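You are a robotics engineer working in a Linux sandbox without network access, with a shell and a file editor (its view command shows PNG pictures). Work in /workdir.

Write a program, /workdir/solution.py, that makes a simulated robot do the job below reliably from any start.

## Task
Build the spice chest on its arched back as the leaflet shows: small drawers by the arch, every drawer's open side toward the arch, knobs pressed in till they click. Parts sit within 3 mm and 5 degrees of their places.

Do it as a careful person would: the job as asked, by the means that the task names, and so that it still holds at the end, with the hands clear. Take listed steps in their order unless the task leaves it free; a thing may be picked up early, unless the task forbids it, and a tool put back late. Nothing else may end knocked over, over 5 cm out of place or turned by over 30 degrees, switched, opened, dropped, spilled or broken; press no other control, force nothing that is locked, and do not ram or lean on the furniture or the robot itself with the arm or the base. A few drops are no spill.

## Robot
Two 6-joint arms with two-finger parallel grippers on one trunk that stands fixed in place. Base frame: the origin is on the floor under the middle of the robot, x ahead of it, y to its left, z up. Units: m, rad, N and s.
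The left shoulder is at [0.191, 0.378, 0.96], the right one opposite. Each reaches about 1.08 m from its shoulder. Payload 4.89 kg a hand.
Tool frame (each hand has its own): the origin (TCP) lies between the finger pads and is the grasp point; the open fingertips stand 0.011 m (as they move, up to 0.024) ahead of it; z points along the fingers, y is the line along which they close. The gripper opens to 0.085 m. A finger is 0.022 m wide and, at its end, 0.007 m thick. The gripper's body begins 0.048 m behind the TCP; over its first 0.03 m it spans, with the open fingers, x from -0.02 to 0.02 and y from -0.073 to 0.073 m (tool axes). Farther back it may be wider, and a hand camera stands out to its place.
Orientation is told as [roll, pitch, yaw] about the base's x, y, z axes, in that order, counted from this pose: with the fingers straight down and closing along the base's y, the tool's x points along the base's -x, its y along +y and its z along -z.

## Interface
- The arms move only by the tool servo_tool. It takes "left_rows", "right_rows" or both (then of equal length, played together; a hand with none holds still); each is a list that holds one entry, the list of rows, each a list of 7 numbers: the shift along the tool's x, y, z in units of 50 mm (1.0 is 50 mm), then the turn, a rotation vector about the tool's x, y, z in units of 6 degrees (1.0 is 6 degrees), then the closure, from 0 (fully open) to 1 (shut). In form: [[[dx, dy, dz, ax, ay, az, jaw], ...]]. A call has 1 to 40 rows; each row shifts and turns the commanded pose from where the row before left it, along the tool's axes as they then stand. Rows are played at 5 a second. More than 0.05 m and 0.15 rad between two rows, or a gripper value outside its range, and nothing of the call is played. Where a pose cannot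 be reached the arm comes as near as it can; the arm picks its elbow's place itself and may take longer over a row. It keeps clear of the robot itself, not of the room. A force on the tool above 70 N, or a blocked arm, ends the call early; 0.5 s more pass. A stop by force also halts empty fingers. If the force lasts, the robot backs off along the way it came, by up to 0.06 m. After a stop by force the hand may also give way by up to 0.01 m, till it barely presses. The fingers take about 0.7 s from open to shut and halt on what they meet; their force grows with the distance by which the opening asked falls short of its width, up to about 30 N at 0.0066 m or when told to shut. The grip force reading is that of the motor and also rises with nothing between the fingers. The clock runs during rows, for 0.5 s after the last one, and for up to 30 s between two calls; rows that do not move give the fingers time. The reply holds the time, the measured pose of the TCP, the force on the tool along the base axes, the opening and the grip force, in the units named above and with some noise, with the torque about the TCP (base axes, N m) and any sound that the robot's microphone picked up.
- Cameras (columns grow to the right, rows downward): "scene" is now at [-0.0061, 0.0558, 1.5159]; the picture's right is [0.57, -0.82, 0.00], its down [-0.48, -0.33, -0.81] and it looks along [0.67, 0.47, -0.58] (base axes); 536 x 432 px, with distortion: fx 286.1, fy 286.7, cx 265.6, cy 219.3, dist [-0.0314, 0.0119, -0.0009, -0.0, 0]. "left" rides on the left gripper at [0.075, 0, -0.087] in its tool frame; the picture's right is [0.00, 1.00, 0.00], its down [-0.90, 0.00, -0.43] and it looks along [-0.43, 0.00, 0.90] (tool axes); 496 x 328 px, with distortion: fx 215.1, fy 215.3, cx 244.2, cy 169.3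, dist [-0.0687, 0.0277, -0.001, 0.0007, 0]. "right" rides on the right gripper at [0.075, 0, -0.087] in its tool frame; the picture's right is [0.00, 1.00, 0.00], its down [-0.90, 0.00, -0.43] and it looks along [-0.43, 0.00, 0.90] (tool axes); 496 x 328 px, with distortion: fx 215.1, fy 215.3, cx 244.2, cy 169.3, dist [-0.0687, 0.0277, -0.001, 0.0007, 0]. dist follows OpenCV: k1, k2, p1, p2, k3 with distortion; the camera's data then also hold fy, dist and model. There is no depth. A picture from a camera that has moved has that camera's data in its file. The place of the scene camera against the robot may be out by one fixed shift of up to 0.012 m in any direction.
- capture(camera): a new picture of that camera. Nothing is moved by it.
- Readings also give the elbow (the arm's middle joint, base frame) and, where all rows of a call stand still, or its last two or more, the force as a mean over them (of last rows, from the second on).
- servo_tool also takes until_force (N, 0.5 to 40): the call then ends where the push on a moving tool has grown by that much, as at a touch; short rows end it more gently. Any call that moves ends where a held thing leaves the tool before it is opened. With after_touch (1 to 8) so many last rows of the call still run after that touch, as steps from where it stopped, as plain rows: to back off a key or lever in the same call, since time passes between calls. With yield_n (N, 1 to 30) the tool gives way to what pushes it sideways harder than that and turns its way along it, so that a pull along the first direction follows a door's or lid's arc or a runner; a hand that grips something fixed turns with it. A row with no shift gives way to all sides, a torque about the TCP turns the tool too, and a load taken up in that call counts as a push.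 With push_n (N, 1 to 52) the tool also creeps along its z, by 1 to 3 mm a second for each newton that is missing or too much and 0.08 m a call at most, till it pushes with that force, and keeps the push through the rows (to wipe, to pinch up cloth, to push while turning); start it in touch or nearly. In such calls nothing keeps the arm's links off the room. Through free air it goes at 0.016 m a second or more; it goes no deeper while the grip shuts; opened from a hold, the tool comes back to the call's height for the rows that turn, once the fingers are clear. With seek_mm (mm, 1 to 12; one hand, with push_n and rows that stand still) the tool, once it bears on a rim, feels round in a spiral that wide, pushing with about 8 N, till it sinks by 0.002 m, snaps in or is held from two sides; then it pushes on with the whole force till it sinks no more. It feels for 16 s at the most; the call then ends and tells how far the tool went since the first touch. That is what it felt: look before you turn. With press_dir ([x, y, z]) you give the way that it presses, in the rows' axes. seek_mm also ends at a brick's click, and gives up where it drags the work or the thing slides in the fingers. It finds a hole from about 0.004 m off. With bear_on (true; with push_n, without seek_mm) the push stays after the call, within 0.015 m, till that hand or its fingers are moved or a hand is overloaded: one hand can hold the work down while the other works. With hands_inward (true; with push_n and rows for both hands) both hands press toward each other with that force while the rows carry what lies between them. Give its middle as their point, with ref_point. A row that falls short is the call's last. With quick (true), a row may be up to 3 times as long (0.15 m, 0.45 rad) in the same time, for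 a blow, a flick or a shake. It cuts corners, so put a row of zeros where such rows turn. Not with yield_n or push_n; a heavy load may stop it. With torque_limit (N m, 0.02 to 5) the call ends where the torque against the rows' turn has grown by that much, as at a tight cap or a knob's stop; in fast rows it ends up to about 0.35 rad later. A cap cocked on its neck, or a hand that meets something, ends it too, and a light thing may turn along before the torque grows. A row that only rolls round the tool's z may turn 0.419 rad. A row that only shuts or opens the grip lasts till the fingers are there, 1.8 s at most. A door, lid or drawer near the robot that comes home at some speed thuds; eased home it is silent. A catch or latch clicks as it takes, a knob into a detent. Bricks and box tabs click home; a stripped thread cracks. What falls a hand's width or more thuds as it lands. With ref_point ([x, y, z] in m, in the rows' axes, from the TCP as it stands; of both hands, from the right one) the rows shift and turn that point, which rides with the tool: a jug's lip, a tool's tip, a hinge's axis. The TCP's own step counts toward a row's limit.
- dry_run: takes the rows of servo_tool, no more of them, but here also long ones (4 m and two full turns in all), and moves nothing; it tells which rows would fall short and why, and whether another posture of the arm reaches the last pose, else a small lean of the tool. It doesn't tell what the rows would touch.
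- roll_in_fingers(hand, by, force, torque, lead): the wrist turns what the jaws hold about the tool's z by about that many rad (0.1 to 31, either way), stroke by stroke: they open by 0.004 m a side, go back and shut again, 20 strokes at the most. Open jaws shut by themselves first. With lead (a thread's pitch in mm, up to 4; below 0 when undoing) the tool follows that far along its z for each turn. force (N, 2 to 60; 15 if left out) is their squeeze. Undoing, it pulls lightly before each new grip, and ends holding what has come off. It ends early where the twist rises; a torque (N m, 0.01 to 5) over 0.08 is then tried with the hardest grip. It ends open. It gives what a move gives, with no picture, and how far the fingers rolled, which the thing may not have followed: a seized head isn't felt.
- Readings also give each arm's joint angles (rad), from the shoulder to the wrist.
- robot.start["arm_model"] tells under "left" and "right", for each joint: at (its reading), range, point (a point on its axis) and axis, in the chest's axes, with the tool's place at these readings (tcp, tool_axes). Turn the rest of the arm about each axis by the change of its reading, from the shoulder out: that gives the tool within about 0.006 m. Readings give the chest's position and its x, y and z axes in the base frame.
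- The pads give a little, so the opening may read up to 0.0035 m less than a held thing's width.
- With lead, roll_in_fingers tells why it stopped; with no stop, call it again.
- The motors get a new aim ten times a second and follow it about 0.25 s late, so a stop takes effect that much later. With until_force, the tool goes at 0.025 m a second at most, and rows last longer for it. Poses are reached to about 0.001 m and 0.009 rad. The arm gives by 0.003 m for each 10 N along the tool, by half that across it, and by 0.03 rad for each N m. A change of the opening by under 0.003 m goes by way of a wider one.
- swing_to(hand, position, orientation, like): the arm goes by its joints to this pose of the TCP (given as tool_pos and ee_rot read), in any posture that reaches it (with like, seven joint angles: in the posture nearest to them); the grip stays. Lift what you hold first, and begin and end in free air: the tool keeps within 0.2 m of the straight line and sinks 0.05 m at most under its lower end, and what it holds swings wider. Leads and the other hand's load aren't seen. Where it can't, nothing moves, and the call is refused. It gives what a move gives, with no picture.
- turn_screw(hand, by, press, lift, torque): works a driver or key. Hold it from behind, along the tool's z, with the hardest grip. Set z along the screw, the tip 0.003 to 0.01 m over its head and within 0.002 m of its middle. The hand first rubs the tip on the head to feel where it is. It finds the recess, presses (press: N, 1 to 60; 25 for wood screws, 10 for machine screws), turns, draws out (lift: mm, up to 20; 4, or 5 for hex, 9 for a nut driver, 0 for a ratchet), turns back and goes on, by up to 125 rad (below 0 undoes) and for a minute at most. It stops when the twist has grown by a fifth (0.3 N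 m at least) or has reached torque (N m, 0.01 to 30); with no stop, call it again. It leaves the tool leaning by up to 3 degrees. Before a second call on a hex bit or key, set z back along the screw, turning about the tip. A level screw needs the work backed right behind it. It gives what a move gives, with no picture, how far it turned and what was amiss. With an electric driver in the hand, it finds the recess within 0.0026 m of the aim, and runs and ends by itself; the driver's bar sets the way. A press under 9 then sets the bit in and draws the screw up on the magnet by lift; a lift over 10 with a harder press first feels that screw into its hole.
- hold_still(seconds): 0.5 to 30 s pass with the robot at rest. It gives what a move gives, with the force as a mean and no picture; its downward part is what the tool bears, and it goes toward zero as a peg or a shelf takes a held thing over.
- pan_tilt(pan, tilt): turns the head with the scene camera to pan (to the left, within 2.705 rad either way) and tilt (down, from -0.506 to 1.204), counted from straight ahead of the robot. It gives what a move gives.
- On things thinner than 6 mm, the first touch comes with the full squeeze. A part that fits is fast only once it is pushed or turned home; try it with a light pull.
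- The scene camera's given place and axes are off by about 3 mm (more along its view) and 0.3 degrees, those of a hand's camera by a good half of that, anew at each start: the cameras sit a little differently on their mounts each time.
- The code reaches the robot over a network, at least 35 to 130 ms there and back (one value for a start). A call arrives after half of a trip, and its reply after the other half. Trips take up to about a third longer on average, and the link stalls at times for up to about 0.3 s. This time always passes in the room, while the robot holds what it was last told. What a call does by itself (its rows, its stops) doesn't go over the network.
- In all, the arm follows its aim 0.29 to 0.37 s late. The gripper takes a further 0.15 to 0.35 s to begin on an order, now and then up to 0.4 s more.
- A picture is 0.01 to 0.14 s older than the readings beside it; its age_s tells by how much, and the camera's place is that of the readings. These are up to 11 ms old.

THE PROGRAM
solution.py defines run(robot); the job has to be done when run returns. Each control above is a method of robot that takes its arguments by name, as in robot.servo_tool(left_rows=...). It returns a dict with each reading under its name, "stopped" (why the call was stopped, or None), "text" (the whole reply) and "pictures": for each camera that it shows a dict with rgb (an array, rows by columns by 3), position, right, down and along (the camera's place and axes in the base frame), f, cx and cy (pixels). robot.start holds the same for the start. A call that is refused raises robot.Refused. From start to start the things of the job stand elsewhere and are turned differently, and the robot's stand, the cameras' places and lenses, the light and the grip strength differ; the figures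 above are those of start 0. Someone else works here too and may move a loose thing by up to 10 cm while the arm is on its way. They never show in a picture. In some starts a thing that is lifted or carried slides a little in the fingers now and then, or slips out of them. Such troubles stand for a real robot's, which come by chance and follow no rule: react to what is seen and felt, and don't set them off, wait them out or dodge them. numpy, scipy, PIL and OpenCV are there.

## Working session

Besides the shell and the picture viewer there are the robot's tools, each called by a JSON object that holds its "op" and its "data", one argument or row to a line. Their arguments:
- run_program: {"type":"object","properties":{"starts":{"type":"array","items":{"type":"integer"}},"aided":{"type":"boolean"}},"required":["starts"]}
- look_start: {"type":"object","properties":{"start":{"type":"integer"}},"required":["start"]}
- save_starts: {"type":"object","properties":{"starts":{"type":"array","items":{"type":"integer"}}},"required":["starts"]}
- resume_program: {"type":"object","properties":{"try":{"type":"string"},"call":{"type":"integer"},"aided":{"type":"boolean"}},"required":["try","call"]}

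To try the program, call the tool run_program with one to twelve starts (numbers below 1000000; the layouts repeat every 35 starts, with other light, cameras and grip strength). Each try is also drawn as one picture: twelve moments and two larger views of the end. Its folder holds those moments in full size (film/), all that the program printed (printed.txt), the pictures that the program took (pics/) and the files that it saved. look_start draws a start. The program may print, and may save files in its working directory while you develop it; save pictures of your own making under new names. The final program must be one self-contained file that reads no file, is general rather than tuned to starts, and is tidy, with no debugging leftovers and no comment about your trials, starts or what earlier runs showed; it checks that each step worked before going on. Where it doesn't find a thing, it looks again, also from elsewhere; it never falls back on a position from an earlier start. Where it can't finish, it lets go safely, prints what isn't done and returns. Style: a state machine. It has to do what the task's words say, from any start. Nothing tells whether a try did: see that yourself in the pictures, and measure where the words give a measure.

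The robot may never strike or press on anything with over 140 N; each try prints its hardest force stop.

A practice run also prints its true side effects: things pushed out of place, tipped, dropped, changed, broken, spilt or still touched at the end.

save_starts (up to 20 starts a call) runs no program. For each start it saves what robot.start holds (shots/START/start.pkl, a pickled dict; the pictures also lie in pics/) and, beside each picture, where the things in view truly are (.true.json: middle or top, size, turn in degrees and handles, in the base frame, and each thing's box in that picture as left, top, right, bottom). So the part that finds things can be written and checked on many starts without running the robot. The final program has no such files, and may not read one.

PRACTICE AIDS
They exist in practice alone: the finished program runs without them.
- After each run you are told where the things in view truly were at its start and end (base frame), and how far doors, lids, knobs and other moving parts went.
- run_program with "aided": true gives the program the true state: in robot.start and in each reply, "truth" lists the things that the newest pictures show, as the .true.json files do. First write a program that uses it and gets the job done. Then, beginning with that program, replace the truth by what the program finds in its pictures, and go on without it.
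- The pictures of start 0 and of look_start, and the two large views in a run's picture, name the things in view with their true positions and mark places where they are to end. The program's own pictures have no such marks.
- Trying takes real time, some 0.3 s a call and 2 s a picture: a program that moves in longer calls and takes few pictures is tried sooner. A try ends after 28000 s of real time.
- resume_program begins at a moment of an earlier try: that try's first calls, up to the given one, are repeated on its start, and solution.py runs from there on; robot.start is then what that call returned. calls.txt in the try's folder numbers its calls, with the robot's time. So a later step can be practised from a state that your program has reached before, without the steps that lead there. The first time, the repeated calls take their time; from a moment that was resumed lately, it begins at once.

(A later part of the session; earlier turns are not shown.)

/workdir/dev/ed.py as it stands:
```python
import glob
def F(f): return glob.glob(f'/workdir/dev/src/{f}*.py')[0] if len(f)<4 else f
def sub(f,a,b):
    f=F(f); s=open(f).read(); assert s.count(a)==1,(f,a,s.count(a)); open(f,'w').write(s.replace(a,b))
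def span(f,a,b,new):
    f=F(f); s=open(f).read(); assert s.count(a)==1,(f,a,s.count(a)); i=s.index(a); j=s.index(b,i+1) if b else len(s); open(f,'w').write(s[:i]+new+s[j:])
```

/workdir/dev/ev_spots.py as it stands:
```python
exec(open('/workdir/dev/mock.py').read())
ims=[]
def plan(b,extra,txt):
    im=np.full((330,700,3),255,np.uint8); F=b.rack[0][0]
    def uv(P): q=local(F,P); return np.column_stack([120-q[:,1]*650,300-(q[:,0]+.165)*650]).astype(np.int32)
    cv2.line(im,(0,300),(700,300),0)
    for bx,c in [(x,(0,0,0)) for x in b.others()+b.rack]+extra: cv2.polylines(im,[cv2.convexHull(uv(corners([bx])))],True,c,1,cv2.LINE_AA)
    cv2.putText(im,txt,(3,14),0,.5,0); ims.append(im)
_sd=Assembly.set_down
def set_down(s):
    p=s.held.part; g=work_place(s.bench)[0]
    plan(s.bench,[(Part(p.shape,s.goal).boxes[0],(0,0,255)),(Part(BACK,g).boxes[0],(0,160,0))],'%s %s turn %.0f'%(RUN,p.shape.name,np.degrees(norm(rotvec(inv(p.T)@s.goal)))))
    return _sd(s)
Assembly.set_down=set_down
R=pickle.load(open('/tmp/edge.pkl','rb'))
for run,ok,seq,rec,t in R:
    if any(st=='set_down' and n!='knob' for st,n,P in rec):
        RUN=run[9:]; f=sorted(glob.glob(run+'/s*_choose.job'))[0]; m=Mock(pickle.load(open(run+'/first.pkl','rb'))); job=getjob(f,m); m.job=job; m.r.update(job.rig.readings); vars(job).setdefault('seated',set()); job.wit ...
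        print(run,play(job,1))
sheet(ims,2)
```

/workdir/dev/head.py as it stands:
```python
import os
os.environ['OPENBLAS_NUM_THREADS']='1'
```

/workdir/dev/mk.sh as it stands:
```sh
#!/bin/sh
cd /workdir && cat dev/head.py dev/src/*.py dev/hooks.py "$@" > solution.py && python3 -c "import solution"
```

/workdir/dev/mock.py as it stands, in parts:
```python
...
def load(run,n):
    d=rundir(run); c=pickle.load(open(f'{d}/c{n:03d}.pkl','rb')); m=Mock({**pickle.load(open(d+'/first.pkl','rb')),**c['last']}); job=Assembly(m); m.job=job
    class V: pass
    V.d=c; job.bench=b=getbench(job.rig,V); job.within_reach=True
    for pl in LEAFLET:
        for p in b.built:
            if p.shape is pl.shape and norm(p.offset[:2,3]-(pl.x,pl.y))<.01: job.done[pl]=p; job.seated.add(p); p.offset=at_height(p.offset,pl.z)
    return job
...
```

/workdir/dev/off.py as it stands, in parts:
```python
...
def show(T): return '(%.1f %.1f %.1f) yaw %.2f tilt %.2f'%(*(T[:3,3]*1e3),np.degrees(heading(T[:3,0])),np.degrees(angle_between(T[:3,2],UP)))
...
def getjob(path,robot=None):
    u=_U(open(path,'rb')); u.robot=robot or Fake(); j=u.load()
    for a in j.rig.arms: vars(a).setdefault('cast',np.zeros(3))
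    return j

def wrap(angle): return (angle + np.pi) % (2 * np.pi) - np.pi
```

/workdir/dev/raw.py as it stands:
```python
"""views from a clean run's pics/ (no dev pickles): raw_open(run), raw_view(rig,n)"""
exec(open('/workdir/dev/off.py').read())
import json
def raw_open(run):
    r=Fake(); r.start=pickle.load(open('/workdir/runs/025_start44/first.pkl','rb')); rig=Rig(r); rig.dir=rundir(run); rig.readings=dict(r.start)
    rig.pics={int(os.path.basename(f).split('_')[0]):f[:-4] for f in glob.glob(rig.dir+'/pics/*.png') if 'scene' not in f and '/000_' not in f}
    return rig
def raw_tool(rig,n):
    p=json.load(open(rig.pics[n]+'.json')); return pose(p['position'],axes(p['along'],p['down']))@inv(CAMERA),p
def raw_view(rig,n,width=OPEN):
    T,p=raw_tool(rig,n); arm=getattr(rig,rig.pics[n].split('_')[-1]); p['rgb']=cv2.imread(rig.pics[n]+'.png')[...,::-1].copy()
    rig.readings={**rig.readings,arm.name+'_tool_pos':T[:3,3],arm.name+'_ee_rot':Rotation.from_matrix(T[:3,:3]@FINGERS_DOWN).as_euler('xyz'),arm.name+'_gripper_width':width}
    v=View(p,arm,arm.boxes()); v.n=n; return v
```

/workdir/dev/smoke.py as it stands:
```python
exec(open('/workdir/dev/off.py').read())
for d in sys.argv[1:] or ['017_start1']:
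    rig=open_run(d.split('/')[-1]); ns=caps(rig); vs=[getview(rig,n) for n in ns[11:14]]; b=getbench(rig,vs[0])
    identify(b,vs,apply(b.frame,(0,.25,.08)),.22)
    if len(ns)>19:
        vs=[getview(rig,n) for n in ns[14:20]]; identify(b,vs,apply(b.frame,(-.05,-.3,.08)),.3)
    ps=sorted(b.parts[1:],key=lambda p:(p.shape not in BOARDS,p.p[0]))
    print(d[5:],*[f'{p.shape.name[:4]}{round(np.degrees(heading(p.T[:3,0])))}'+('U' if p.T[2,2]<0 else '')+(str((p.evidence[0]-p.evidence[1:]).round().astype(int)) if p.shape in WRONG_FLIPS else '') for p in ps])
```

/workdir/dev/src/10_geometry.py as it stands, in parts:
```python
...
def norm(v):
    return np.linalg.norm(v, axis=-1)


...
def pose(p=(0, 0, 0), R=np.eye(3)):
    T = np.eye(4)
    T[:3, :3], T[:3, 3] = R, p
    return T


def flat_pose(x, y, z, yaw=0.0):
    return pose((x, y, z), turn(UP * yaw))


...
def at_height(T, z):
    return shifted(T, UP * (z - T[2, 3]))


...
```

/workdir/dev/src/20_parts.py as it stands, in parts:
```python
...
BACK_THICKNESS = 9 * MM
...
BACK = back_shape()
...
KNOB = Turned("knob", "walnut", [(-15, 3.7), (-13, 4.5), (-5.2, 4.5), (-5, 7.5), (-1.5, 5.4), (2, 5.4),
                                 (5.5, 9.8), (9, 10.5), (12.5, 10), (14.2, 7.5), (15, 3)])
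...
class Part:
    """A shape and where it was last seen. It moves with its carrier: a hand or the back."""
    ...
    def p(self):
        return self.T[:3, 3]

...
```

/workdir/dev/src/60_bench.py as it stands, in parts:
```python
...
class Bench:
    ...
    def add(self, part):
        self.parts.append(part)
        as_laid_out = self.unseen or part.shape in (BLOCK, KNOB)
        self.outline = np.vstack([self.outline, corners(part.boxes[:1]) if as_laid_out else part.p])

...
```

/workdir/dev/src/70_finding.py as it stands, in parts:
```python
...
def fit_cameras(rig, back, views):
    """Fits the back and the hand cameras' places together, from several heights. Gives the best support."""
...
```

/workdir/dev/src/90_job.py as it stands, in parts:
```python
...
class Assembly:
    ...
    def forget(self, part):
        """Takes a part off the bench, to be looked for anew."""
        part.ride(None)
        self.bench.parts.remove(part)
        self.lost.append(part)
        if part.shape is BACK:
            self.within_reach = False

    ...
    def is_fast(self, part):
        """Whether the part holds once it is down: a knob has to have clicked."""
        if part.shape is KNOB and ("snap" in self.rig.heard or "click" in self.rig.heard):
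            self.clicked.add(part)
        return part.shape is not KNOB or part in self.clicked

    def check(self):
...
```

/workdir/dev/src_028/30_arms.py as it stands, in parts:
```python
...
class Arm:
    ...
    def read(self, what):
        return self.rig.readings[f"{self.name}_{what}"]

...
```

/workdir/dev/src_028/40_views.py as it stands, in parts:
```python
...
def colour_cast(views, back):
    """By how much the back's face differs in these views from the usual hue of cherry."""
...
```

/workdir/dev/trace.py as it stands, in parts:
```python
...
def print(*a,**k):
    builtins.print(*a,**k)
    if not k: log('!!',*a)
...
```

```bash
cd /workdir && cat > /tmp/e.py <<'EOF'
exec(open('dev/ed.py').read())
sub('90','''            self.clicked.add(part)
''','''            self.clicked.add(part)
            self.rig.heard = ""
''')
sub('/workdir/dev/off.py',"    return j\n","    vars(j).setdefault('clicked',set()); vars(j).setdefault('searched_in_vain',False)\n    return j\n")
EOF
python3 /tmp/e.py; sed -i 's/,\.22)$/,.22,True)/; s/\.08)),\.3)$/.08)),.3,True)/' dev/smoke.py dev/ev_survey.py; python3 dev/ev_edge.py $(cat dev/lay.txt) | grep -v "'carry'"; python3 dev/smoke.py runs/018_start1; python3 dev/ev_spots.py; python3 - <<'EOF'
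import cv2
cv2.imwrite('/workdir/v/a.png',cv2.resize(cv2.imread('/workdir/v/a.png'),None,fx=.6,fy=.6,interpolation=cv2.INTER_AREA))
EOF
```

```text
('set_down', 'side') 2 edge min 53 med 199 | bulge worst 0 n>10mm 0 | top med 128 max 231 | rows 20.5 | end min 345 start70
('set_down', 'knob') 8 edge min 85 med 115 | bulge worst -0 n>10mm 0 | top med 39 max 101 | rows 14.5 | end min 85 start70
('set_down', 'small drawer') 12 edge min 43 med 116 | bulge worst 0 n>10mm 0 | top med 25 max 125 | rows 14.5 | end min 45 start36
('set_down', 'wide drawer') 6 edge min 41 med 63 | bulge worst 0 n>10mm 0 | top med 25 max 25 | rows 9.7 | end min 45 start54
cpu 8.271535551742858
018_start1 side90[147  76  72] side90[213 134  79] plai90 groo90[60  0 60] shel-90[24  0 24] divi90 divi89 smal-70[137 128   1] wide82[302 308   0] smal85[124 124   0] smal-81[120  73  21] knob88
runs/027_start70 []
runs/024_start36 ['set_down', 'draw_near']
runs/024_start38 ['set_down', 'draw_near']
runs/024_start39 ['set_down', 'draw_near']
runs/025_start44 ['set_down', 'draw_near']
runs/024_start48 ['set_down', 'draw_near']
runs/024_start54 ['set_down', 'draw_near']
runs/023_start55 ['set_down', 'draw_near']
runs/027_start62 ['set_down', 'draw_near']
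runs/024_start64 ['set_down', 'draw_near']
```

View /workdir/v/a.png

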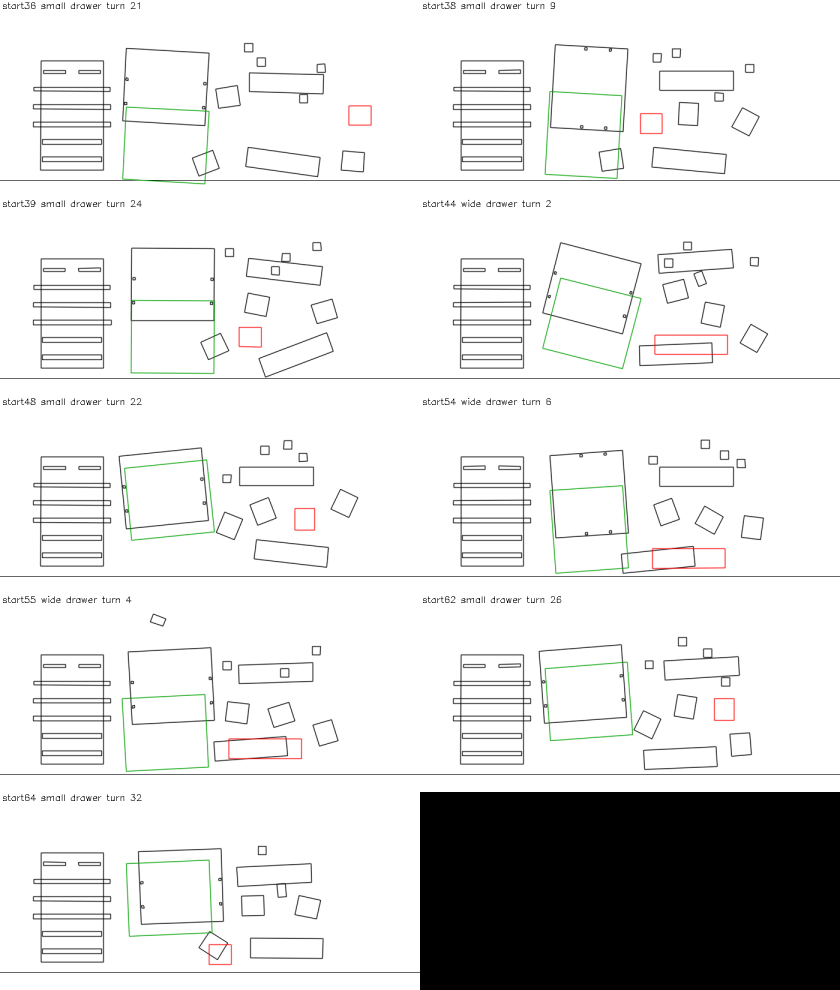

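```bash
cd /workdir && cat > /tmp/h.py <<'EOF'
exec(open('/workdir/dev/raw.py').read())
rig=raw_open('029_start75'); ns=sorted(rig.pics)
back=Part(BACK,flat_pose(.847,-.048,.749,np.radians(-107))@pose((0,-.017,0))); vs=[raw_view(rig,n) for n in ns[2:10]]
print(fit_cameras(rig,back,vs),show(back.T))
pickle.dump(([a.mount for a in rig.arms],[colour_cast([v for v in vs if v.arm is a],back) for a in rig.arms],flat_pose(.741,-.048,back.p[2],np.radians(-107))@pose((0,-.017,0))),open('dev/c75.pkl','wb'))
f=sorted(glob.glob('runs/024_start40/s*_choose.job'))[-1]; print(f,len(getjob(f).done))
EOF
python3 /tmp/h.py; cat > dev/exp_lying.py <<'EOF'
import glob
RESUME=sorted(glob.glob('/workdir/runs/024_start40/s*_choose.job'))[-1]
_choose=Assembly.choose
def choose(s):
    Assembly.choose=_choose; s.rig.readings=s.rig.robot.last={k:v for k,v in s.rig.robot.start.items() if k!='pictures'}
    M,C,T=pickle.load(open('/workdir/dev/c75.pkl','rb'))
    for a,m,c in zip(s.rig.arms,M,C): a.mount,a.cast=m,c
    s.bench.back.T=T; s.bench.frame=at_height(s.bench.frame,T[2,3]-BACK_THICKNESS); s.rig.heard=''; s.troubles=Counter()
    pl=min((p for p in s.done if p.shape is KNOB),key=lambda p:norm(s.done[p].p[:2]-(.736,-.114)))
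    s.forget(s.done.pop(pl)); s.clicked={p for p in s.done.values() if p.shape is KNOB}
    return s.choose
Assembly.choose=choose
EOF
sh dev/mk.sh dev/trace.py dev/exp_lying.py
```

```text
Support(share=0.9868277956332989, count=2137) (830.9 -43.5 747.9) yaw -107.17 tilt 0.04
runs/024_start40/s515_choose.job 15
```

{"op": "resume_program", "data": {
  "try": "029_start75",
  "call": 544
}}

```text
start 75: the program ran to its end; ended at 1006 s after 46 calls; force stops 0; side effects: none; picture: runs/030_start75/film.png
truly, at the start (base frame, m): arched chest back middle [0.847, -0.048, 0.75], turned -107.0 degrees; chest side middle [0.655, 0.212, 0.781], turned -180.0 degrees; chest side middle [0.7, 0.212, 0.781], turned -180.0 degrees; plain dovetailed board middle [0.745, 0.212, 0.781], turned -90.0 degrees; grooved dovetailed board middle [0.79, 0.212, 0.781], turned -90.0 degrees; chest shelf board middle [0.835, 0.212, 0.781], turned -90.0 degrees; chest divider middle [0.88, 0.257, 0.781], turned 0.0 degrees; chest divider middle [0.88, 0.167, 0.781], turned 0.0 degrees; wide spice drawer middle [0.652, -0.294, 0.775], turned 85.0 degrees; small spice drawer middle [0.738, -0.224, 0.775], turned -101.0 degrees; small spice drawer middle [0.759, -0.328, 0.775], turned 37.0 degrees; small spice drawer middle [0.792, -0.502, 0.775], turned -67.0 degrees; walnut drawer knob middle [0.839, -0.243, 0.767], turned -89.0 degrees; walnut drawer knob middle [0.923, -0.278, 0.755], turned -89.0 degrees; walnut drawer knob middle [0.901, -0.335, 0.755], turned 170.0 degrees
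truly, at the end (base frame, m): arched chest back middle [0.741, -0.048, 0.75], turned -107.0 degrees; chest side middle [0.696, -0.139, 0.784], turned 73.0 degrees; chest side middle [0.754, 0.053, 0.784], turned -107.0 degrees; plain dovetailed board middle [0.665, -0.025, 0.784], turned 73.0 degrees; grooved dovetailed board middle [0.784, -0.061, 0.784], turned -107.0 degrees; chest shelf board middle [0.724, -0.042, 0.784], turned -107.0 degrees; chest divider middle [0.763, -0.02, 0.784], turned -107.0 degrees; chest divider middle [0.745, -0.083, 0.784], turned 73.0 degrees; wide spice drawer middle [0.695, -0.034, 0.784], turned -107.0 degrees; small spice drawer middle [0.773, 0.012, 0.784], turned -107.0 degrees; small spice drawer middle [0.735, -0.114, 0.784], turned -106.0 degrees; small spice drawer middle [0.754, -0.051, 0.784], turned -107.0 degrees; walnut drawer knob middle [0.773, 0.012, 0.824], turned -83.0 degrees; walnut drawer knob middle [0.754, -0.051, 0.824], turned -106.0 degrees; walnut drawer knob middle [0.695, -0.034, 0.824], turned 17.0 degrees; walnut drawer knob middle [0.735, -0.114, 0.824], turned -96.0 degrees
The spice chest is built.
```

```bash
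cd /workdir && grep -v '^  #' runs/030_start75/log.txt | head -20 | cut -c1-170; cp -r dev/src dev/src_031; sh dev/mk.sh dev/trace.py
```

```text
>> choose knob cpu1
>> survey knob cpu1
   found knob (744.5 -119.8 826.2) yaw -126.12 tilt 76.01
>> choose knob cpu2
>> select knob cpu2
>> pick knob cpu2
   grasped knob right cost 0.95 (743.8 -120.0 826.4) yaw -126.40 tilt 76.01 w 0.0204 [-0.0 0.1 0.5]mm [0 -10 -2]mrad sup 0.78 176
>> dispatch knob cpu2
>> carry knob cpu2
>> align knob cpu3
   at [-0.0 1.4 23.7]mm [92 -2 -5]mrad slid [-0.2 0.3 -0.6]mm [88 2 -0]mrad chest (724.9 -42.6 748.3) yaw -106.8 sup 0.85 60 0.68 2473
>> enter knob cpu3
   h [-0.1 0.6 1.7]mm [1 -4 1]mrad 
>> slide_home knob cpu3
   h [-0.4 0.8 0.5]mm [5 -3 1]mrad *
   h [-0.4 0.4 0.3]mm [-4 -1 0]mrad 
>> check None cpu3
   sits knob 0.6 [-0.5 0.2 0.6]mm [1 -0 0]mrad sup 0.82 57 chest 0.68
>> choose None cpu3
>> inspect None cpu3
```

{"op": "run_program", "data": {
  "starts": [86,87,88,89,90,91,92,93,94,95,96,79],
  "aided": true
}}

```text
start 86: the program ran to its end; ended at 855 s after 471 calls; force stops 0; side effects: none; picture: runs/031_start86/film.png
truly, at the start (base frame, m): arched chest back middle [0.799, 0.009, 0.75], turned -78.0 degrees; chest side middle [0.655, 0.262, 0.781], turned -180.0 degrees; chest side middle [0.7, 0.262, 0.781], turned -180.0 degrees; plain dovetailed board middle [0.745, 0.262, 0.781], turned -90.0 degrees; grooved dovetailed board middle [0.79, 0.262, 0.781], turned -90.0 degrees; chest shelf board middle [0.835, 0.262, 0.781], turned -90.0 degrees; chest divider middle [0.88, 0.307, 0.781], turned 0.0 degrees; chest divider middle [0.88, 0.217, 0.781], turned 0.0 degrees; wide spice drawer middle [0.656, -0.288, 0.775], turned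 -103.0 degrees; small spice drawer middle [0.758, -0.161, 0.775], turned -92.0 degrees; small spice drawer middle [0.76, -0.267, 0.775], turned -22.0 degrees; small spice drawer middle [0.816, -0.389, 0.775], turned -100.0 degrees; walnut drawer knob middle [0.943, -0.124, 0.755], turned 97.0 degrees; walnut drawer knob middle [0.895, -0.205, 0.755], turned 26.0 degrees; walnut drawer knob middle [0.915, -0.277, 0.755], turned 82.0 degrees; walnut drawer knob middle [0.958, -0.331, 0.755], turned -90.0 degrees
truly, at the end (base frame, m): arched chest back middle [0.705, 0.011, 0.75], turned -77.0 degrees; chest side middle [0.71, -0.091, 0.784], turned 103.0 degrees; chest side middle [0.666, 0.104, 0.784], turned -77.0 degrees; plain dovetailed board middle [0.627, -0.007, 0.784], turned 103.0 degrees; grooved dovetailed board middle [0.748, 0.02, 0.784], turned -77.0 degrees; chest shelf board middle [0.688, 0.006, 0.784], turned -77.0 degrees; chest divider middle [0.71, 0.045, 0.784], turned 103.0 degrees; chest divider middle [0.724, -0.019, 0.784], turned 103.0 degrees; wide spice drawer middle [0.658, 0.001, 0.784], turned -77.0 degrees; small spice drawer middle [0.704, 0.077, 0.784], turned -77.0 degrees; small spice drawer middle [0.732, -0.051, 0.784], turned -77.0 degrees; small spice drawer middle [0.718, 0.014, 0.784], turned -77.0 degrees; walnut drawer knob middle [0.718, 0.014, 0.824], turned 87.0 degrees; walnut drawer knob middle [0.704, 0.077, 0.824], turned 17.0 degrees; walnut drawer knob middle [0.732, -0.051, 0.824], turned 71.0 degrees; walnut drawer knob middle [0.658, 0.001, 0.824], turned -100.0 degrees
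The spice chest is built.

start 87: the program ran to its end; ended at 838 s after 492 calls; force stops 0; side effects: none; picture: runs/031_start87/film.png
truly, at the start (base frame, m): arched chest back middle [0.834, 0.003, 0.75], turned 13.0 degrees; chest side middle [0.705, 0.262, 0.781], turned -180.0 degrees; chest side middle [0.75, 0.262, 0.781], turned -180.0 degrees; plain dovetailed board middle [0.795, 0.262, 0.781], turned -90.0 degrees; grooved dovetailed board middle [0.84, 0.262, 0.781], turned -90.0 degrees; chest shelf board middle [0.885, 0.262, 0.781], turned -90.0 degrees; chest divider middle [0.93, 0.307, 0.781], turned 0.0 degrees; chest divider middle [0.93, 0.217, 0.781], turned 0.0 degrees; wide spice drawer middle [0.713, -0.277, 0.775], turned 75.0 degrees; small spice drawer middle [0.84, -0.185, 0.775], turned -21.0 degrees; small spice drawer middle [0.873, -0.266, 0.775], turned 96.0 degrees; small spice drawer middle [0.851, -0.403, 0.775], turned -77.0 degrees; walnut drawer knob middle [0.907, -0.147, 0.755], turned -13.0 degrees; walnut drawer knob middle [0.962, -0.201, 0.767], turned -90.0 degrees; walnut drawer knob middle [1.019, -0.257, 0.755], turned 40.0 degrees; walnut drawer knob middle [0.944, -0.378, 0.755], turned -50.0 degrees
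truly, at the end (base frame, m): arched chest back middle [0.762, 0.016, 0.75], turned 13.0 degrees; chest side middle [0.863, 0.023, 0.784], turned -166.0 degrees; chest side middle [0.669, -0.023, 0.784], turned 14.0 degrees; plain dovetailed board middle [0.78, -0.061, 0.784], turned 13.0 degrees; grooved dovetailed board middle [0.751, 0.06, 0.784], turned 13.0 degrees; chest shelf board middle [0.766, 0.0, 0.784], turned 13.0 degrees; chest divider middle [0.791, 0.037, 0.784], turned -167.0 degrees; chest divider middle [0.727, 0.021, 0.784], turned -167.0 degrees; wide spice drawer middle [0.774, -0.029, 0.784], turned 13.0 degrees; small spice drawer middle [0.695, 0.014, 0.784], turned 13.0 degrees; small spice drawer middle [0.758, 0.031, 0.784], turned 13.0 degrees; small spice drawer middle [0.822, 0.046, 0.784], turned 13.0 degrees; walnut drawer knob middle [0.695, 0.014, 0.824], turned -22.0 degrees; walnut drawer knob middle [0.758, 0.031, 0.824], turned -99.0 degrees; walnut drawer knob middle [0.774, -0.029, 0.824], turned 32.0 degrees; walnut drawer knob middle [0.822, 0.046, 0.824], turned -60.0 degrees
The spice chest is built.

start 88: the program ran to its end; ended at 818 s after 431 calls; force stops 0; side effects: none; picture: runs/031_start88/film.png
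truly, at the start (base frame, m): arched chest back middle [0.808, 0.07, 0.75], turned 3.0 degrees; chest side middle [0.655, 0.362, 0.781], turned -180.0 degrees; chest side middle [0.7, 0.362, 0.781], turned -180.0 degrees; plain dovetailed board middle [0.745, 0.362, 0.781], turned -90.0 degrees; grooved dovetailed board middle [0.79, 0.362, 0.781], turned -90.0 degrees; chest shelf board middle [0.835, 0.362, 0.781], turned -90.0 degrees; chest divider middle [0.88, 0.407, 0.781], turned 0.0 degrees; chest divider middle [0.88, 0.317, 0.781], turned 0.0 degrees; wide spice drawer middle [0.654, -0.168, 0.775], turned -93.0 degrees; small spice drawer middle [0.76, -0.087, 0.775], turned -83.0 degrees; small spice drawer middle [0.762, -0.17, 0.775], turned 84.0 degrees; small spice drawer middle [0.757, -0.287, 0.775], turned -108.0 degrees; walnut drawer knob middle [0.936, -0.077, 0.755], turned -80.0 degrees; walnut drawer knob middle [0.889, -0.121, 0.755], turned 11.0 degrees; walnut drawer knob middle [0.902, -0.172, 0.755], turned -9.0 degrees; walnut drawer knob middle [0.883, -0.24, 0.748], turned -77.0 degrees
truly, at the end (base frame, m): arched chest back middle [0.764, 0.07, 0.75], turned 3.0 degrees; chest side middle [0.865, 0.057, 0.784], turned -177.0 degrees; chest side middle [0.664, 0.048, 0.784], turned 3.0 degrees; plain dovetailed board middle [0.768, -0.01, 0.784], turned -177.0 degrees; grooved dovetailed board middle [0.762, 0.115, 0.784], turned 3.0 degrees; chest shelf board middle [0.764, 0.053, 0.784], turned 3.0 degrees; chest divider middle [0.731, 0.082, 0.784], turned -177.0 degrees; chest divider middle [0.795, 0.084, 0.784], turned 2.0 degrees; wide spice drawer middle [0.766, 0.023, 0.784], turned 3.0 degrees; small spice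 drawer middle [0.828, 0.086, 0.784], turned 2.0 degrees; small spice drawer middle [0.763, 0.083, 0.784], turned 2.0 degrees; small spice drawer middle [0.698, 0.08, 0.784], turned 2.0 degrees; walnut drawer knob middle [0.763, 0.083, 0.824], turned -99.0 degrees; walnut drawer knob middle [0.698, 0.08, 0.824], turned 14.0 degrees; walnut drawer knob middle [0.828, 0.086, 0.824], turned -7.0 degrees; walnut drawer knob middle [0.766, 0.023, 0.824], turned -34.0 degrees
The spice chest is built.

start 89: the program ran to its end; ended at 837 s after 445 calls; force stops 0; side effects: none; picture: runs/031_start89/film.png
truly, at the start (base frame, m): arched chest back middle [0.861, 0.063, 0.75], turned 4.0 degrees; chest side middle [0.705, 0.312, 0.781], turned -180.0 degrees; chest side middle [0.75, 0.312, 0.781], turned -180.0 degrees; plain dovetailed board middle [0.795, 0.312, 0.781], turned -90.0 degrees; grooved dovetailed board middle [0.84, 0.312, 0.781], turned -90.0 degrees; chest shelf board middle [0.885, 0.312, 0.781], turned -90.0 degrees; chest divider middle [0.93, 0.357, 0.781], turned 0.0 degrees; chest divider middle [0.93, 0.267, 0.781], turned 0.0 degrees; wide spice drawer middle [0.694, -0.114, 0.775], turned -84.0 degrees; small spice drawer middle [0.816, -0.135, 0.775], turned -160.0 degrees; small spice drawer middle [0.795, -0.245, 0.775], turned 61.0 degrees; small spice drawer middle [0.777, -0.355, 0.775], turned 173.0 degrees; walnut drawer knob middle [0.949, -0.101, 0.755], turned 52.0 degrees; walnut drawer knob middle [0.989, -0.234, 0.755], turned 36.0 degrees; walnut drawer knob middle [0.962, -0.283, 0.755], turned 31.0 degrees; walnut drawer knob middle [0.94, -0.326, 0.755], turned 20.0 degrees
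truly, at the end (base frame, m): arched chest back middle [0.77, 0.061, 0.75], turned 4.0 degrees; chest side middle [0.871, 0.051, 0.784], turned -177.0 degrees; chest side middle [0.671, 0.038, 0.784], turned 3.0 degrees; plain dovetailed board middle [0.774, -0.018, 0.784], turned -176.0 degrees; grooved dovetailed board middle [0.768, 0.107, 0.784], turned 4.0 degrees; chest shelf board middle [0.771, 0.045, 0.784], turned 3.0 degrees; chest divider middle [0.802, 0.077, 0.784], turned 3.0 degrees; chest divider middle [0.737, 0.073, 0.784], turned 4.0 degrees; wide spice drawer middle [0.772, 0.015, 0.784], turned 3.0 degrees; small spice drawer middle [0.77, 0.075, 0.784], turned 3.0 degrees; small spice drawer middle [0.834, 0.079, 0.784], turned 3.0 degrees; small spice drawer middle [0.704, 0.071, 0.784], turned 4.0 degrees; walnut drawer knob middle [0.834, 0.079, 0.824], turned 33.0 degrees; walnut drawer knob middle [0.772, 0.015, 0.824], turned 41.0 degrees; walnut drawer knob middle [0.77, 0.075, 0.824], turned 35.0 degrees; walnut drawer knob middle [0.704, 0.071, 0.824], turned 25.0 degrees
The spice chest is built.

start 90: the program ran to its end; ended at 792 s after 436 calls; force stops 0; side effects: none; picture: runs/031_start90/film.png
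truly, at the start (base frame, m): arched chest back middle [0.877, 0.008, 0.75], turned -87.0 degrees; chest side middle [0.705, 0.262, 0.781], turned -180.0 degrees; chest side middle [0.75, 0.262, 0.781], turned -180.0 degrees; plain dovetailed board middle [0.795, 0.262, 0.781], turned -90.0 degrees; grooved dovetailed board middle [0.84, 0.262, 0.781], turned -90.0 degrees; chest shelf board middle [0.885, 0.262, 0.781], turned -90.0 degrees; chest divider middle [0.93, 0.307, 0.781], turned 0.0 degrees; chest divider middle [0.93, 0.217, 0.781], turned 0.0 degrees; wide spice drawer middle [0.716, -0.195, 0.775], turned 94.0 degrees; small spice drawer middle [0.808, -0.161, 0.775], turned -97.0 degrees; small spice drawer middle [0.803, -0.274, 0.775], turned 107.0 degrees; small spice drawer middle [0.757, -0.387, 0.775], turned 17.0 degrees; walnut drawer knob middle [0.928, -0.135, 0.755], turned 75.0 degrees; walnut drawer knob middle [0.997, -0.268, 0.755], turned -58.0 degrees; walnut drawer knob middle [0.91, -0.283, 0.767], turned -88.0 degrees; walnut drawer knob middle [0.967, -0.363, 0.755], turned -173.0 degrees
truly, at the end (base frame, m): arched chest back middle [0.758, 0.022, 0.75], turned -87.0 degrees; chest side middle [0.746, -0.079, 0.784], turned 93.0 degrees; chest side middle [0.735, 0.121, 0.784], turned -87.0 degrees; plain dovetailed board middle [0.679, 0.018, 0.784], turned 93.0 degrees; grooved dovetailed board middle [0.803, 0.024, 0.784], turned -87.0 degrees; chest shelf board middle [0.741, 0.021, 0.784], turned -87.0 degrees; chest divider middle [0.769, 0.056, 0.784], turned -87.0 degrees; chest divider middle [0.773, -0.01, 0.784], turned 93.0 degrees; wide spice drawer middle [0.71, 0.02, 0.784], turned -87.0 degrees;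 small spice drawer middle [0.771, 0.024, 0.784], turned -87.0 degrees; small spice drawer middle [0.776, -0.042, 0.784], turned -87.0 degrees; small spice drawer middle [0.767, 0.088, 0.784], turned -87.0 degrees; walnut drawer knob middle [0.776, -0.042, 0.824], turned 79.0 degrees; walnut drawer knob middle [0.71, 0.02, 0.824], turned -55.0 degrees; walnut drawer knob middle [0.767, 0.088, 0.824], turned -83.0 degrees; walnut drawer knob middle [0.771, 0.024, 0.824], turned -169.0 degrees
The spice chest is built.

start 91: the program ran to its end; ended at 851 s after 458 calls; force stops 0; side effects: none; picture: runs/031_start91/film.png
truly, at the start (base frame, m): arched chest back middle [0.771, 0.043, 0.75], turned -170.0 degrees; chest side middle [0.655, 0.312, 0.781], turned -180.0 degrees; chest side middle [0.7, 0.312, 0.781], turned -180.0 degrees; plain dovetailed board middle [0.745, 0.312, 0.781], turned -90.0 degrees; grooved dovetailed board middle [0.79, 0.312, 0.781], turned -90.0 degrees; chest shelf board middle [0.835, 0.312, 0.781], turned -90.0 degrees; chest divider middle [0.88, 0.357, 0.781], turned 0.0 degrees; chest divider middle [0.88, 0.267, 0.781], turned 0.0 degrees; wide spice drawer middle [0.642, -0.234, 0.775], turned -90.0 degrees; small spice drawer middle [0.722, -0.117, 0.775], turned -92.0 degrees; small spice drawer middle [0.751, -0.215, 0.775], turned 63.0 degrees; small spice drawer middle [0.901, -0.393, 0.775], turned -3.0 degrees; walnut drawer knob middle [0.938, -0.143, 0.755], turned -1.0 degrees; walnut drawer knob middle [0.848, -0.177, 0.767], turned -88.0 degrees; walnut drawer knob middle [0.914, -0.264, 0.755], turned -149.0 degrees; walnut drawer knob middle [0.945, -0.304, 0.755], turned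 -22.0 degrees
truly, at the end (base frame, m): arched chest back middle [0.771, 0.041, 0.75], turned -170.0 degrees; chest side middle [0.67, 0.042, 0.784], turned 10.0 degrees; chest side middle [0.867, 0.075, 0.784], turned -170.0 degrees; plain dovetailed board middle [0.759, 0.12, 0.784], turned -170.0 degrees; grooved dovetailed board middle [0.779, -0.003, 0.784], turned -171.0 degrees; chest shelf board middle [0.769, 0.058, 0.784], turned -170.0 degrees; chest divider middle [0.806, 0.034, 0.784], turned -170.0 degrees; chest divider middle [0.742, 0.022, 0.784], turned 10.0 degrees; wide spice drawer middle [0.764, 0.089, 0.784], turned -170.0 degrees; small spice drawer middle [0.839, 0.039, 0.784], turned -170.0 degrees; small spice drawer middle [0.71, 0.017, 0.784], turned -170.0 degrees; small spice drawer middle [0.773, 0.028, 0.784], turned -170.0 degrees; walnut drawer knob middle [0.773, 0.028, 0.824], turned 8.0 degrees; walnut drawer knob middle [0.839, 0.039, 0.824], turned -79.0 degrees; walnut drawer knob middle [0.71, 0.017, 0.824], turned -139.0 degrees; walnut drawer knob middle [0.764, 0.089, 0.824], turned -12.0 degrees
The spice chest is built.

start 92: the program ran to its end; ended at 880 s after 493 calls; force stops 0; side effects: none; picture: runs/031_start92/film.png
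truly, at the start (base frame, m): arched chest back middle [0.807, 0.055, 0.75], turned 68.0 degrees; chest side middle [0.655, 0.312, 0.781], turned -180.0 degrees; chest side middle [0.7, 0.312, 0.781], turned -180.0 degrees; plain dovetailed board middle [0.745, 0.312, 0.781], turned -90.0 degrees; grooved dovetailed board middle [0.79, 0.312, 0.781], turned -90.0 degrees; chest shelf board middle [0.835, 0.312, 0.781], turned -90.0 degrees; chest divider middle [0.88, 0.357, 0.781], turned 0.0 degrees; chest divider middle [0.88, 0.267, 0.781], turned 0.0 degrees; wide spice drawer middle [0.632, -0.184, 0.775], turned -89.0 degrees; small spice drawer middle [0.712, -0.138, 0.775], turned -77.0 degrees; small spice drawer middle [0.761, -0.245, 0.775], turned 82.0 degrees; small spice drawer middle [0.737, -0.416, 0.775], turned -18.0 degrees; walnut drawer knob middle [0.949, -0.151, 0.755], turned 14.0 degrees; walnut drawer knob middle [0.887, -0.166, 0.755], turned -84.0 degrees; walnut drawer knob middle [0.84, -0.225, 0.767], turned -98.0 degrees; walnut drawer knob middle [0.91, -0.292, 0.755], turned 137.0 degrees
truly, at the end (base frame, m): arched chest back middle [0.748, 0.053, 0.75], turned 68.0 degrees; chest side middle [0.801, 0.14, 0.784], turned -112.0 degrees; chest side middle [0.726, -0.046, 0.784], turned 68.0 degrees; plain dovetailed board middle [0.821, 0.024, 0.784], turned 68.0 degrees; grooved dovetailed board middle [0.706, 0.071, 0.784], turned 68.0 degrees; chest shelf board middle [0.763, 0.047, 0.784], turned 68.0 degrees; chest divider middle [0.722, 0.029, 0.784], turned 68.0 degrees; chest divider middle [0.747, 0.089, 0.784], turned -112.0 degrees; wide spice drawer middle [0.791, 0.037, 0.784], turned 68.0 degrees; small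 spice drawer middle [0.712, -0.001, 0.784], turned 68.0 degrees; small spice drawer middle [0.736, 0.059, 0.784], turned 68.0 degrees; small spice drawer middle [0.76, 0.12, 0.784], turned 68.0 degrees; walnut drawer knob middle [0.791, 0.037, 0.824], turned 15.0 degrees; walnut drawer knob middle [0.76, 0.12, 0.824], turned -83.0 degrees; walnut drawer knob middle [0.712, -0.001, 0.824], turned -97.0 degrees; walnut drawer knob middle [0.736, 0.059, 0.824], turned 136.0 degrees
calibrate: the views of the back do not agree
pick: the divider is no longer where it was
The spice chest is built.

start 93: the program ran to its end; ended at 1521 s after 1127 calls; force stops 0; side effects: none; picture: runs/031_start93/film.png
truly, at the start (base frame, m): arched chest back middle [0.874, 0.014, 0.75], turned -30.0 degrees; chest side middle [0.705, 0.262, 0.781], turned -180.0 degrees; chest side middle [0.75, 0.262, 0.781], turned -180.0 degrees; plain dovetailed board middle [0.795, 0.262, 0.781], turned -90.0 degrees; grooved dovetailed board middle [0.84, 0.262, 0.781], turned -90.0 degrees; chest shelf board middle [0.885, 0.262, 0.781], turned -90.0 degrees; chest divider middle [0.93, 0.307, 0.781], turned 0.0 degrees; chest divider middle [0.93, 0.217, 0.781], turned 0.0 degrees; wide spice drawer middle [0.706, -0.283, 0.775], turned -93.0 degrees; small spice drawer middle [0.804, -0.178, 0.775], turned -99.0 degrees; small spice drawer middle [0.828, -0.293, 0.775], turned -142.0 degrees; small spice drawer middle [0.822, -0.425, 0.775], turned 155.0 degrees; walnut drawer knob middle [0.987, -0.178, 0.755], turned -165.0 degrees; walnut drawer knob middle [0.859, -0.207, 0.748], turned 94.0 degrees; walnut drawer knob middle [0.98, -0.263, 0.755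], turned 155.0 degrees; walnut drawer knob middle [0.956, -0.31, 0.755], turned 43.0 degrees
truly, at the end (base frame, m): arched chest back middle [0.796, 0.015, 0.75], turned -30.0 degrees; chest side middle [0.701, 0.05, 0.784], turned 150.0 degrees; chest side middle [0.874, -0.05, 0.784], turned 150.0 degrees; plain dovetailed board middle [0.795, 0.261, 0.781], turned -90.0 degrees; grooved dovetailed board middle [0.84, 0.262, 0.781], turned -90.0 degrees; chest shelf board middle [0.885, 0.262, 0.781], turned -90.0 degrees; chest divider middle [0.93, 0.307, 0.781], turned 0.0 degrees; chest divider middle [0.93, 0.217, 0.781], turned 0.0 degrees; wide spice drawer middle [0.706, -0.283, 0.775], turned -93.0 degrees; small spice drawer middle [0.804, -0.178, 0.775], turned -99.0 degrees; small spice drawer middle [0.828, -0.293, 0.775], turned -142.0 degrees; small spice drawer middle [0.822, -0.425, 0.775], turned 155.0 degrees; walnut drawer knob middle [0.987, -0.178, 0.755], turned -165.0 degrees; walnut drawer knob middle [0.98, -0.263, 0.755], turned 155.0 degrees; walnut drawer knob middle [0.956, -0.31, 0.755], turned 43.0 degrees
carry: the right arm stopped in row 9 (right hand): the held thing left the tool; the commanded pose is now the measured one
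enter: the plain dovetailed board does not find its way in
enter: the plain dovetailed board does not find its way in
enter: the plain dovetailed board does not find its way in
enter: the plain dovetailed board does not find its way in
enter: the plain dovetailed board does not find its way in
enter: the plain dovetailed board does not find its way in
enter: the plain dovetailed board does not find its way in
enter: the plain dovetailed board does not find its way in
enter: the plain dovetailed board does not find its way in
enter: the plain dovetailed board does not find its way in
enter: the plain dovetailed board does not find its way in
enter: the plain dovetailed board does not find its way in
Not done: 1 x plain dovetailed board, 1 x grooved dovetailed board, 1 x shelf, 2 x divider, 3 x small drawer, 1 x wide drawer, 4 x knob

start 94: the program ran to its end; ended at 796 s after 432 calls; force stops 0; side effects: none; picture: runs/031_start94/film.png
truly, at the start (base frame, m): arched chest back middle [0.793, -0.031, 0.75], turned -99.0 degrees; chest side middle [0.655, 0.212, 0.781], turned -180.0 degrees; chest side middle [0.7, 0.212, 0.781], turned -180.0 degrees; plain dovetailed board middle [0.745, 0.212, 0.781], turned -90.0 degrees; grooved dovetailed board middle [0.79, 0.212, 0.781], turned -90.0 degrees; chest shelf board middle [0.835, 0.212, 0.781], turned -90.0 degrees; chest divider middle [0.88, 0.257, 0.781], turned 0.0 degrees; chest divider middle [0.88, 0.167, 0.781], turned 0.0 degrees; wide spice drawer middle [0.66, -0.373, 0.775], turned -109.0 degrees; small spice drawer middle [0.651, -0.216, 0.775], turned -72.0 degrees; small spice drawer middle [0.774, -0.341, 0.775], turned -73.0 degrees; small spice drawer middle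 [0.811, -0.469, 0.775], turned -160.0 degrees; walnut drawer knob middle [0.816, -0.277, 0.755], turned -134.0 degrees; walnut drawer knob middle [0.936, -0.293, 0.755], turned 30.0 degrees; walnut drawer knob middle [0.89, -0.34, 0.755], turned 152.0 degrees; walnut drawer knob middle [0.907, -0.393, 0.755], turned 118.0 degrees
truly, at the end (base frame, m): arched chest back middle [0.751, -0.048, 0.75], turned -99.0 degrees; chest side middle [0.719, -0.144, 0.784], turned 81.0 degrees; chest side middle [0.75, 0.054, 0.784], turned -99.0 degrees; plain dovetailed board middle [0.673, -0.036, 0.784], turned 81.0 degrees; grooved dovetailed board middle [0.796, -0.055, 0.784], turned -99.0 degrees; chest shelf board middle [0.734, -0.046, 0.784], turned -99.0 degrees; chest divider middle [0.769, -0.018, 0.784], turned -98.0 degrees; chest divider middle [0.76, -0.083, 0.784], turned 81.0 degrees; wide spice drawer middle [0.705, -0.04, 0.784], turned -99.0 degrees; small spice drawer middle [0.775, 0.014, 0.784], turned -98.0 degrees; small spice drawer middle [0.755, -0.115, 0.784], turned -100.0 degrees; small spice drawer middle [0.765, -0.05, 0.784], turned -97.0 degrees; walnut drawer knob middle [0.775, 0.014, 0.824], turned -122.0 degrees; walnut drawer knob middle [0.705, -0.04, 0.824], turned 21.0 degrees; walnut drawer knob middle [0.755, -0.115, 0.824], turned 144.0 degrees; walnut drawer knob middle [0.765, -0.05, 0.824], turned 110.0 degrees
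The spice chest is built.

start 95: the program ran to its end; ended at 784 s after 429 calls; force stops 0; side effects: none; picture: runs/031_start95/film.png
truly, at the start (base frame, m): arched chest back middle [0.761, 0.101, 0.75], turned 12.0 degrees; chest side middle [0.655, 0.362, 0.781], turned -180.0 degrees; chest side middle [0.7, 0.362, 0.781], turned -180.0 degrees; plain dovetailed board middle [0.745, 0.362, 0.781], turned -90.0 degrees; grooved dovetailed board middle [0.79, 0.362, 0.781], turned -90.0 degrees; chest shelf board middle [0.835, 0.362, 0.781], turned -90.0 degrees; chest divider middle [0.88, 0.407, 0.781], turned 0.0 degrees; chest divider middle [0.88, 0.317, 0.781], turned 0.0 degrees; wide spice drawer middle [0.669, -0.139, 0.775], turned -81.0 degrees; small spice drawer middle [0.767, -0.074, 0.775], turned -88.0 degrees; small spice drawer middle [0.768, -0.204, 0.775], turned 112.0 degrees; small spice drawer middle [0.741, -0.283, 0.775], turned 175.0 degrees; walnut drawer knob middle [0.951, -0.062, 0.755], turned -140.0 degrees; walnut drawer knob middle [0.892, -0.1, 0.755], turned 21.0 degrees; walnut drawer knob middle [0.911, -0.158, 0.755], turned 33.0 degrees; walnut drawer knob middle [0.872, -0.293, 0.755], turned -127.0 degrees
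truly, at the end (base frame, m): arched chest back middle [0.761, 0.1, 0.75], turned 12.0 degrees; chest side middle [0.862, 0.103, 0.784], turned -169.0 degrees; chest side middle [0.666, 0.063, 0.784], turned 12.0 degrees; plain dovetailed board middle [0.777, 0.022, 0.784], turned -168.0 degrees; grooved dovetailed board middle [0.752, 0.144, 0.784], turned 11.0 degrees; chest shelf board middle [0.764, 0.083, 0.784], turned 11.0 degrees; chest divider middle [0.791, 0.119, 0.784], turned 11.0 degrees; chest divider middle [0.726, 0.106, 0.784], turned 11.0 degrees; wide spice drawer middle [0.77, 0.054, 0.784], turned 11.0 degrees; small spice drawer middle [0.823, 0.126, 0.784], turned 11.0 degrees; small spice drawer middle [0.758, 0.113, 0.784], turned 11.0 degrees; small spice drawer middle [0.694, 0.1, 0.784], turned 12.0 degrees; walnut drawer knob middle [0.77, 0.054, 0.824], turned -151.0 degrees; walnut drawer knob middle [0.823, 0.126, 0.824], turned 54.0 degrees; walnut drawer knob middle [0.758, 0.113, 0.824], turned 23.0 degrees; walnut drawer knob middle [0.694, 0.1, 0.824], turned -137.0 degrees
The spice chest is built.

start 96: the program ran to its end; ended at 846 s after 454 calls; force stops 0; side effects: none; picture: runs/031_start96/film.png
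truly, at the start (base frame, m): arched chest back middle [0.776, 0.022, 0.75], turned 14.0 degrees; chest side middle [0.655, 0.262, 0.781], turned -180.0 degrees; chest side middle [0.7, 0.262, 0.781], turned -180.0 degrees; plain dovetailed board middle [0.745, 0.262, 0.781], turned -90.0 degrees; grooved dovetailed board middle [0.79, 0.262, 0.781], turned -90.0 degrees; chest shelf board middle [0.835, 0.262, 0.781], turned -90.0 degrees; chest divider middle [0.88, 0.307, 0.781], turned 0.0 degrees; chest divider middle [0.88, 0.217, 0.781], turned 0.0 degrees; wide spice drawer middle [0.664, -0.312, 0.775], turned -91.0 degrees; small spice drawer middle [0.77, -0.157, 0.775], turned -114.0 degrees; small spice drawer middle [0.744, -0.251, 0.775], turned 108.0 degrees; small spice drawer middle [0.762, -0.428, 0.775], turned 77.0 degrees; walnut drawer knob middle [0.894, -0.135, 0.755], turned 108.0 degrees; walnut drawer knob middle [0.908, -0.247, 0.755], turned 92.0 degrees; walnut drawer knob middle [0.962, -0.286, 0.755], turned -75.0 degrees; walnut drawer knob middle [0.958, -0.333, 0.755], turned -52.0 degrees
truly, at the end (base frame, m): arched chest back middle [0.746, 0.005, 0.75], turned 14.0 degrees; chest side middle [0.848, 0.013, 0.784], turned -166.0 degrees; chest side middle [0.653, -0.036, 0.784], turned 14.0 degrees; plain dovetailed board middle [0.766, -0.072, 0.784], turned 14.0 degrees; grooved dovetailed board middle [0.735, 0.049, 0.784], turned 14.0 degrees; chest shelf board middle [0.75, -0.012, 0.784], turned 14.0 degrees; chest divider middle [0.774, 0.026, 0.784], turned -166.0 degrees; chest divider middle [0.712, 0.009, 0.784], turned 14.0 degrees; wide spice drawer middle [0.758, -0.041, 0.784], turned 14.0 degrees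; small spice drawer middle [0.744, 0.018, 0.784], turned 14.0 degrees; small spice drawer middle [0.68, 0.002, 0.784], turned 15.0 degrees; small spice drawer middle [0.807, 0.033, 0.784], turned 14.0 degrees; walnut drawer knob middle [0.68, 0.002, 0.824], turned 100.0 degrees; walnut drawer knob middle [0.807, 0.033, 0.824], turned 82.0 degrees; walnut drawer knob middle [0.758, -0.041, 0.824], turned -84.0 degrees; walnut drawer knob middle [0.744, 0.018, 0.824], turned -62.0 degrees
The spice chest is built.

start 79: the program ran to its end; ended at 839 s after 486 calls; force stops 0; side effects: none; picture: runs/031_start79/film.png
truly, at the start (base frame, m): arched chest back middle [0.832, -0.044, 0.75], turned -104.0 degrees; chest side middle [0.655, 0.212, 0.781], turned -180.0 degrees; chest side middle [0.7, 0.212, 0.781], turned -180.0 degrees; plain dovetailed board middle [0.745, 0.212, 0.781], turned -90.0 degrees; grooved dovetailed board middle [0.79, 0.212, 0.781], turned -90.0 degrees; chest shelf board middle [0.835, 0.212, 0.781], turned -90.0 degrees; chest divider middle [0.88, 0.257, 0.781], turned 0.0 degrees; chest divider middle [0.88, 0.167, 0.781], turned 0.0 degrees; wide spice drawer middle [0.662, -0.259, 0.775], turned -88.0 degrees; small spice drawer middle [0.824, -0.259, 0.775], turned -75.0 degrees; small spice drawer middle [0.765, -0.353, 0.775], turned 169.0 degrees; small spice drawer middle [0.703, -0.459, 0.775], turned 151.0 degrees; walnut drawer knob middle [0.896, -0.241, 0.767], turned -86.0 degrees; walnut drawer knob middle [0.94, -0.289, 0.755], turned 164.0 degrees; walnut drawer knob middle [0.857, -0.321, 0.748], turned 159.0 degrees; walnut drawer knob middle [0.9, -0.46, 0.755], turned -150.0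 degrees
truly, at the end (base frame, m): arched chest back middle [0.743, -0.042, 0.75], turned -104.0 degrees; chest side middle [0.702, -0.135, 0.784], turned 76.0 degrees; chest side middle [0.75, 0.059, 0.784], turned -104.0 degrees; plain dovetailed board middle [0.665, -0.023, 0.784], turned 76.0 degrees; grooved dovetailed board middle [0.787, -0.053, 0.784], turned -104.0 degrees; chest shelf board middle [0.726, -0.038, 0.784], turned -104.0 degrees; chest divider middle [0.763, -0.013, 0.784], turned -104.0 degrees; chest divider middle [0.747, -0.077, 0.784], turned -104.0 degrees; wide spice drawer middle [0.697, -0.031, 0.784], turned -104.0 degrees; small spice drawer middle [0.756, -0.046, 0.784], turned -104.0 degrees; small spice drawer middle [0.741, -0.109, 0.784], turned -104.0 degrees; small spice drawer middle [0.771, 0.017, 0.784], turned -104.0 degrees; walnut drawer knob middle [0.771, 0.017, 0.824], turned -76.0 degrees; walnut drawer knob middle [0.756, -0.046, 0.824], turned 177.0 degrees; walnut drawer knob middle [0.697, -0.031, 0.824], turned 133.0 degrees; walnut drawer knob middle [0.741, -0.109, 0.824], turned -141.0 degrees
pick: the fingers met something on their way to the small drawer
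The spice chest is built.
```

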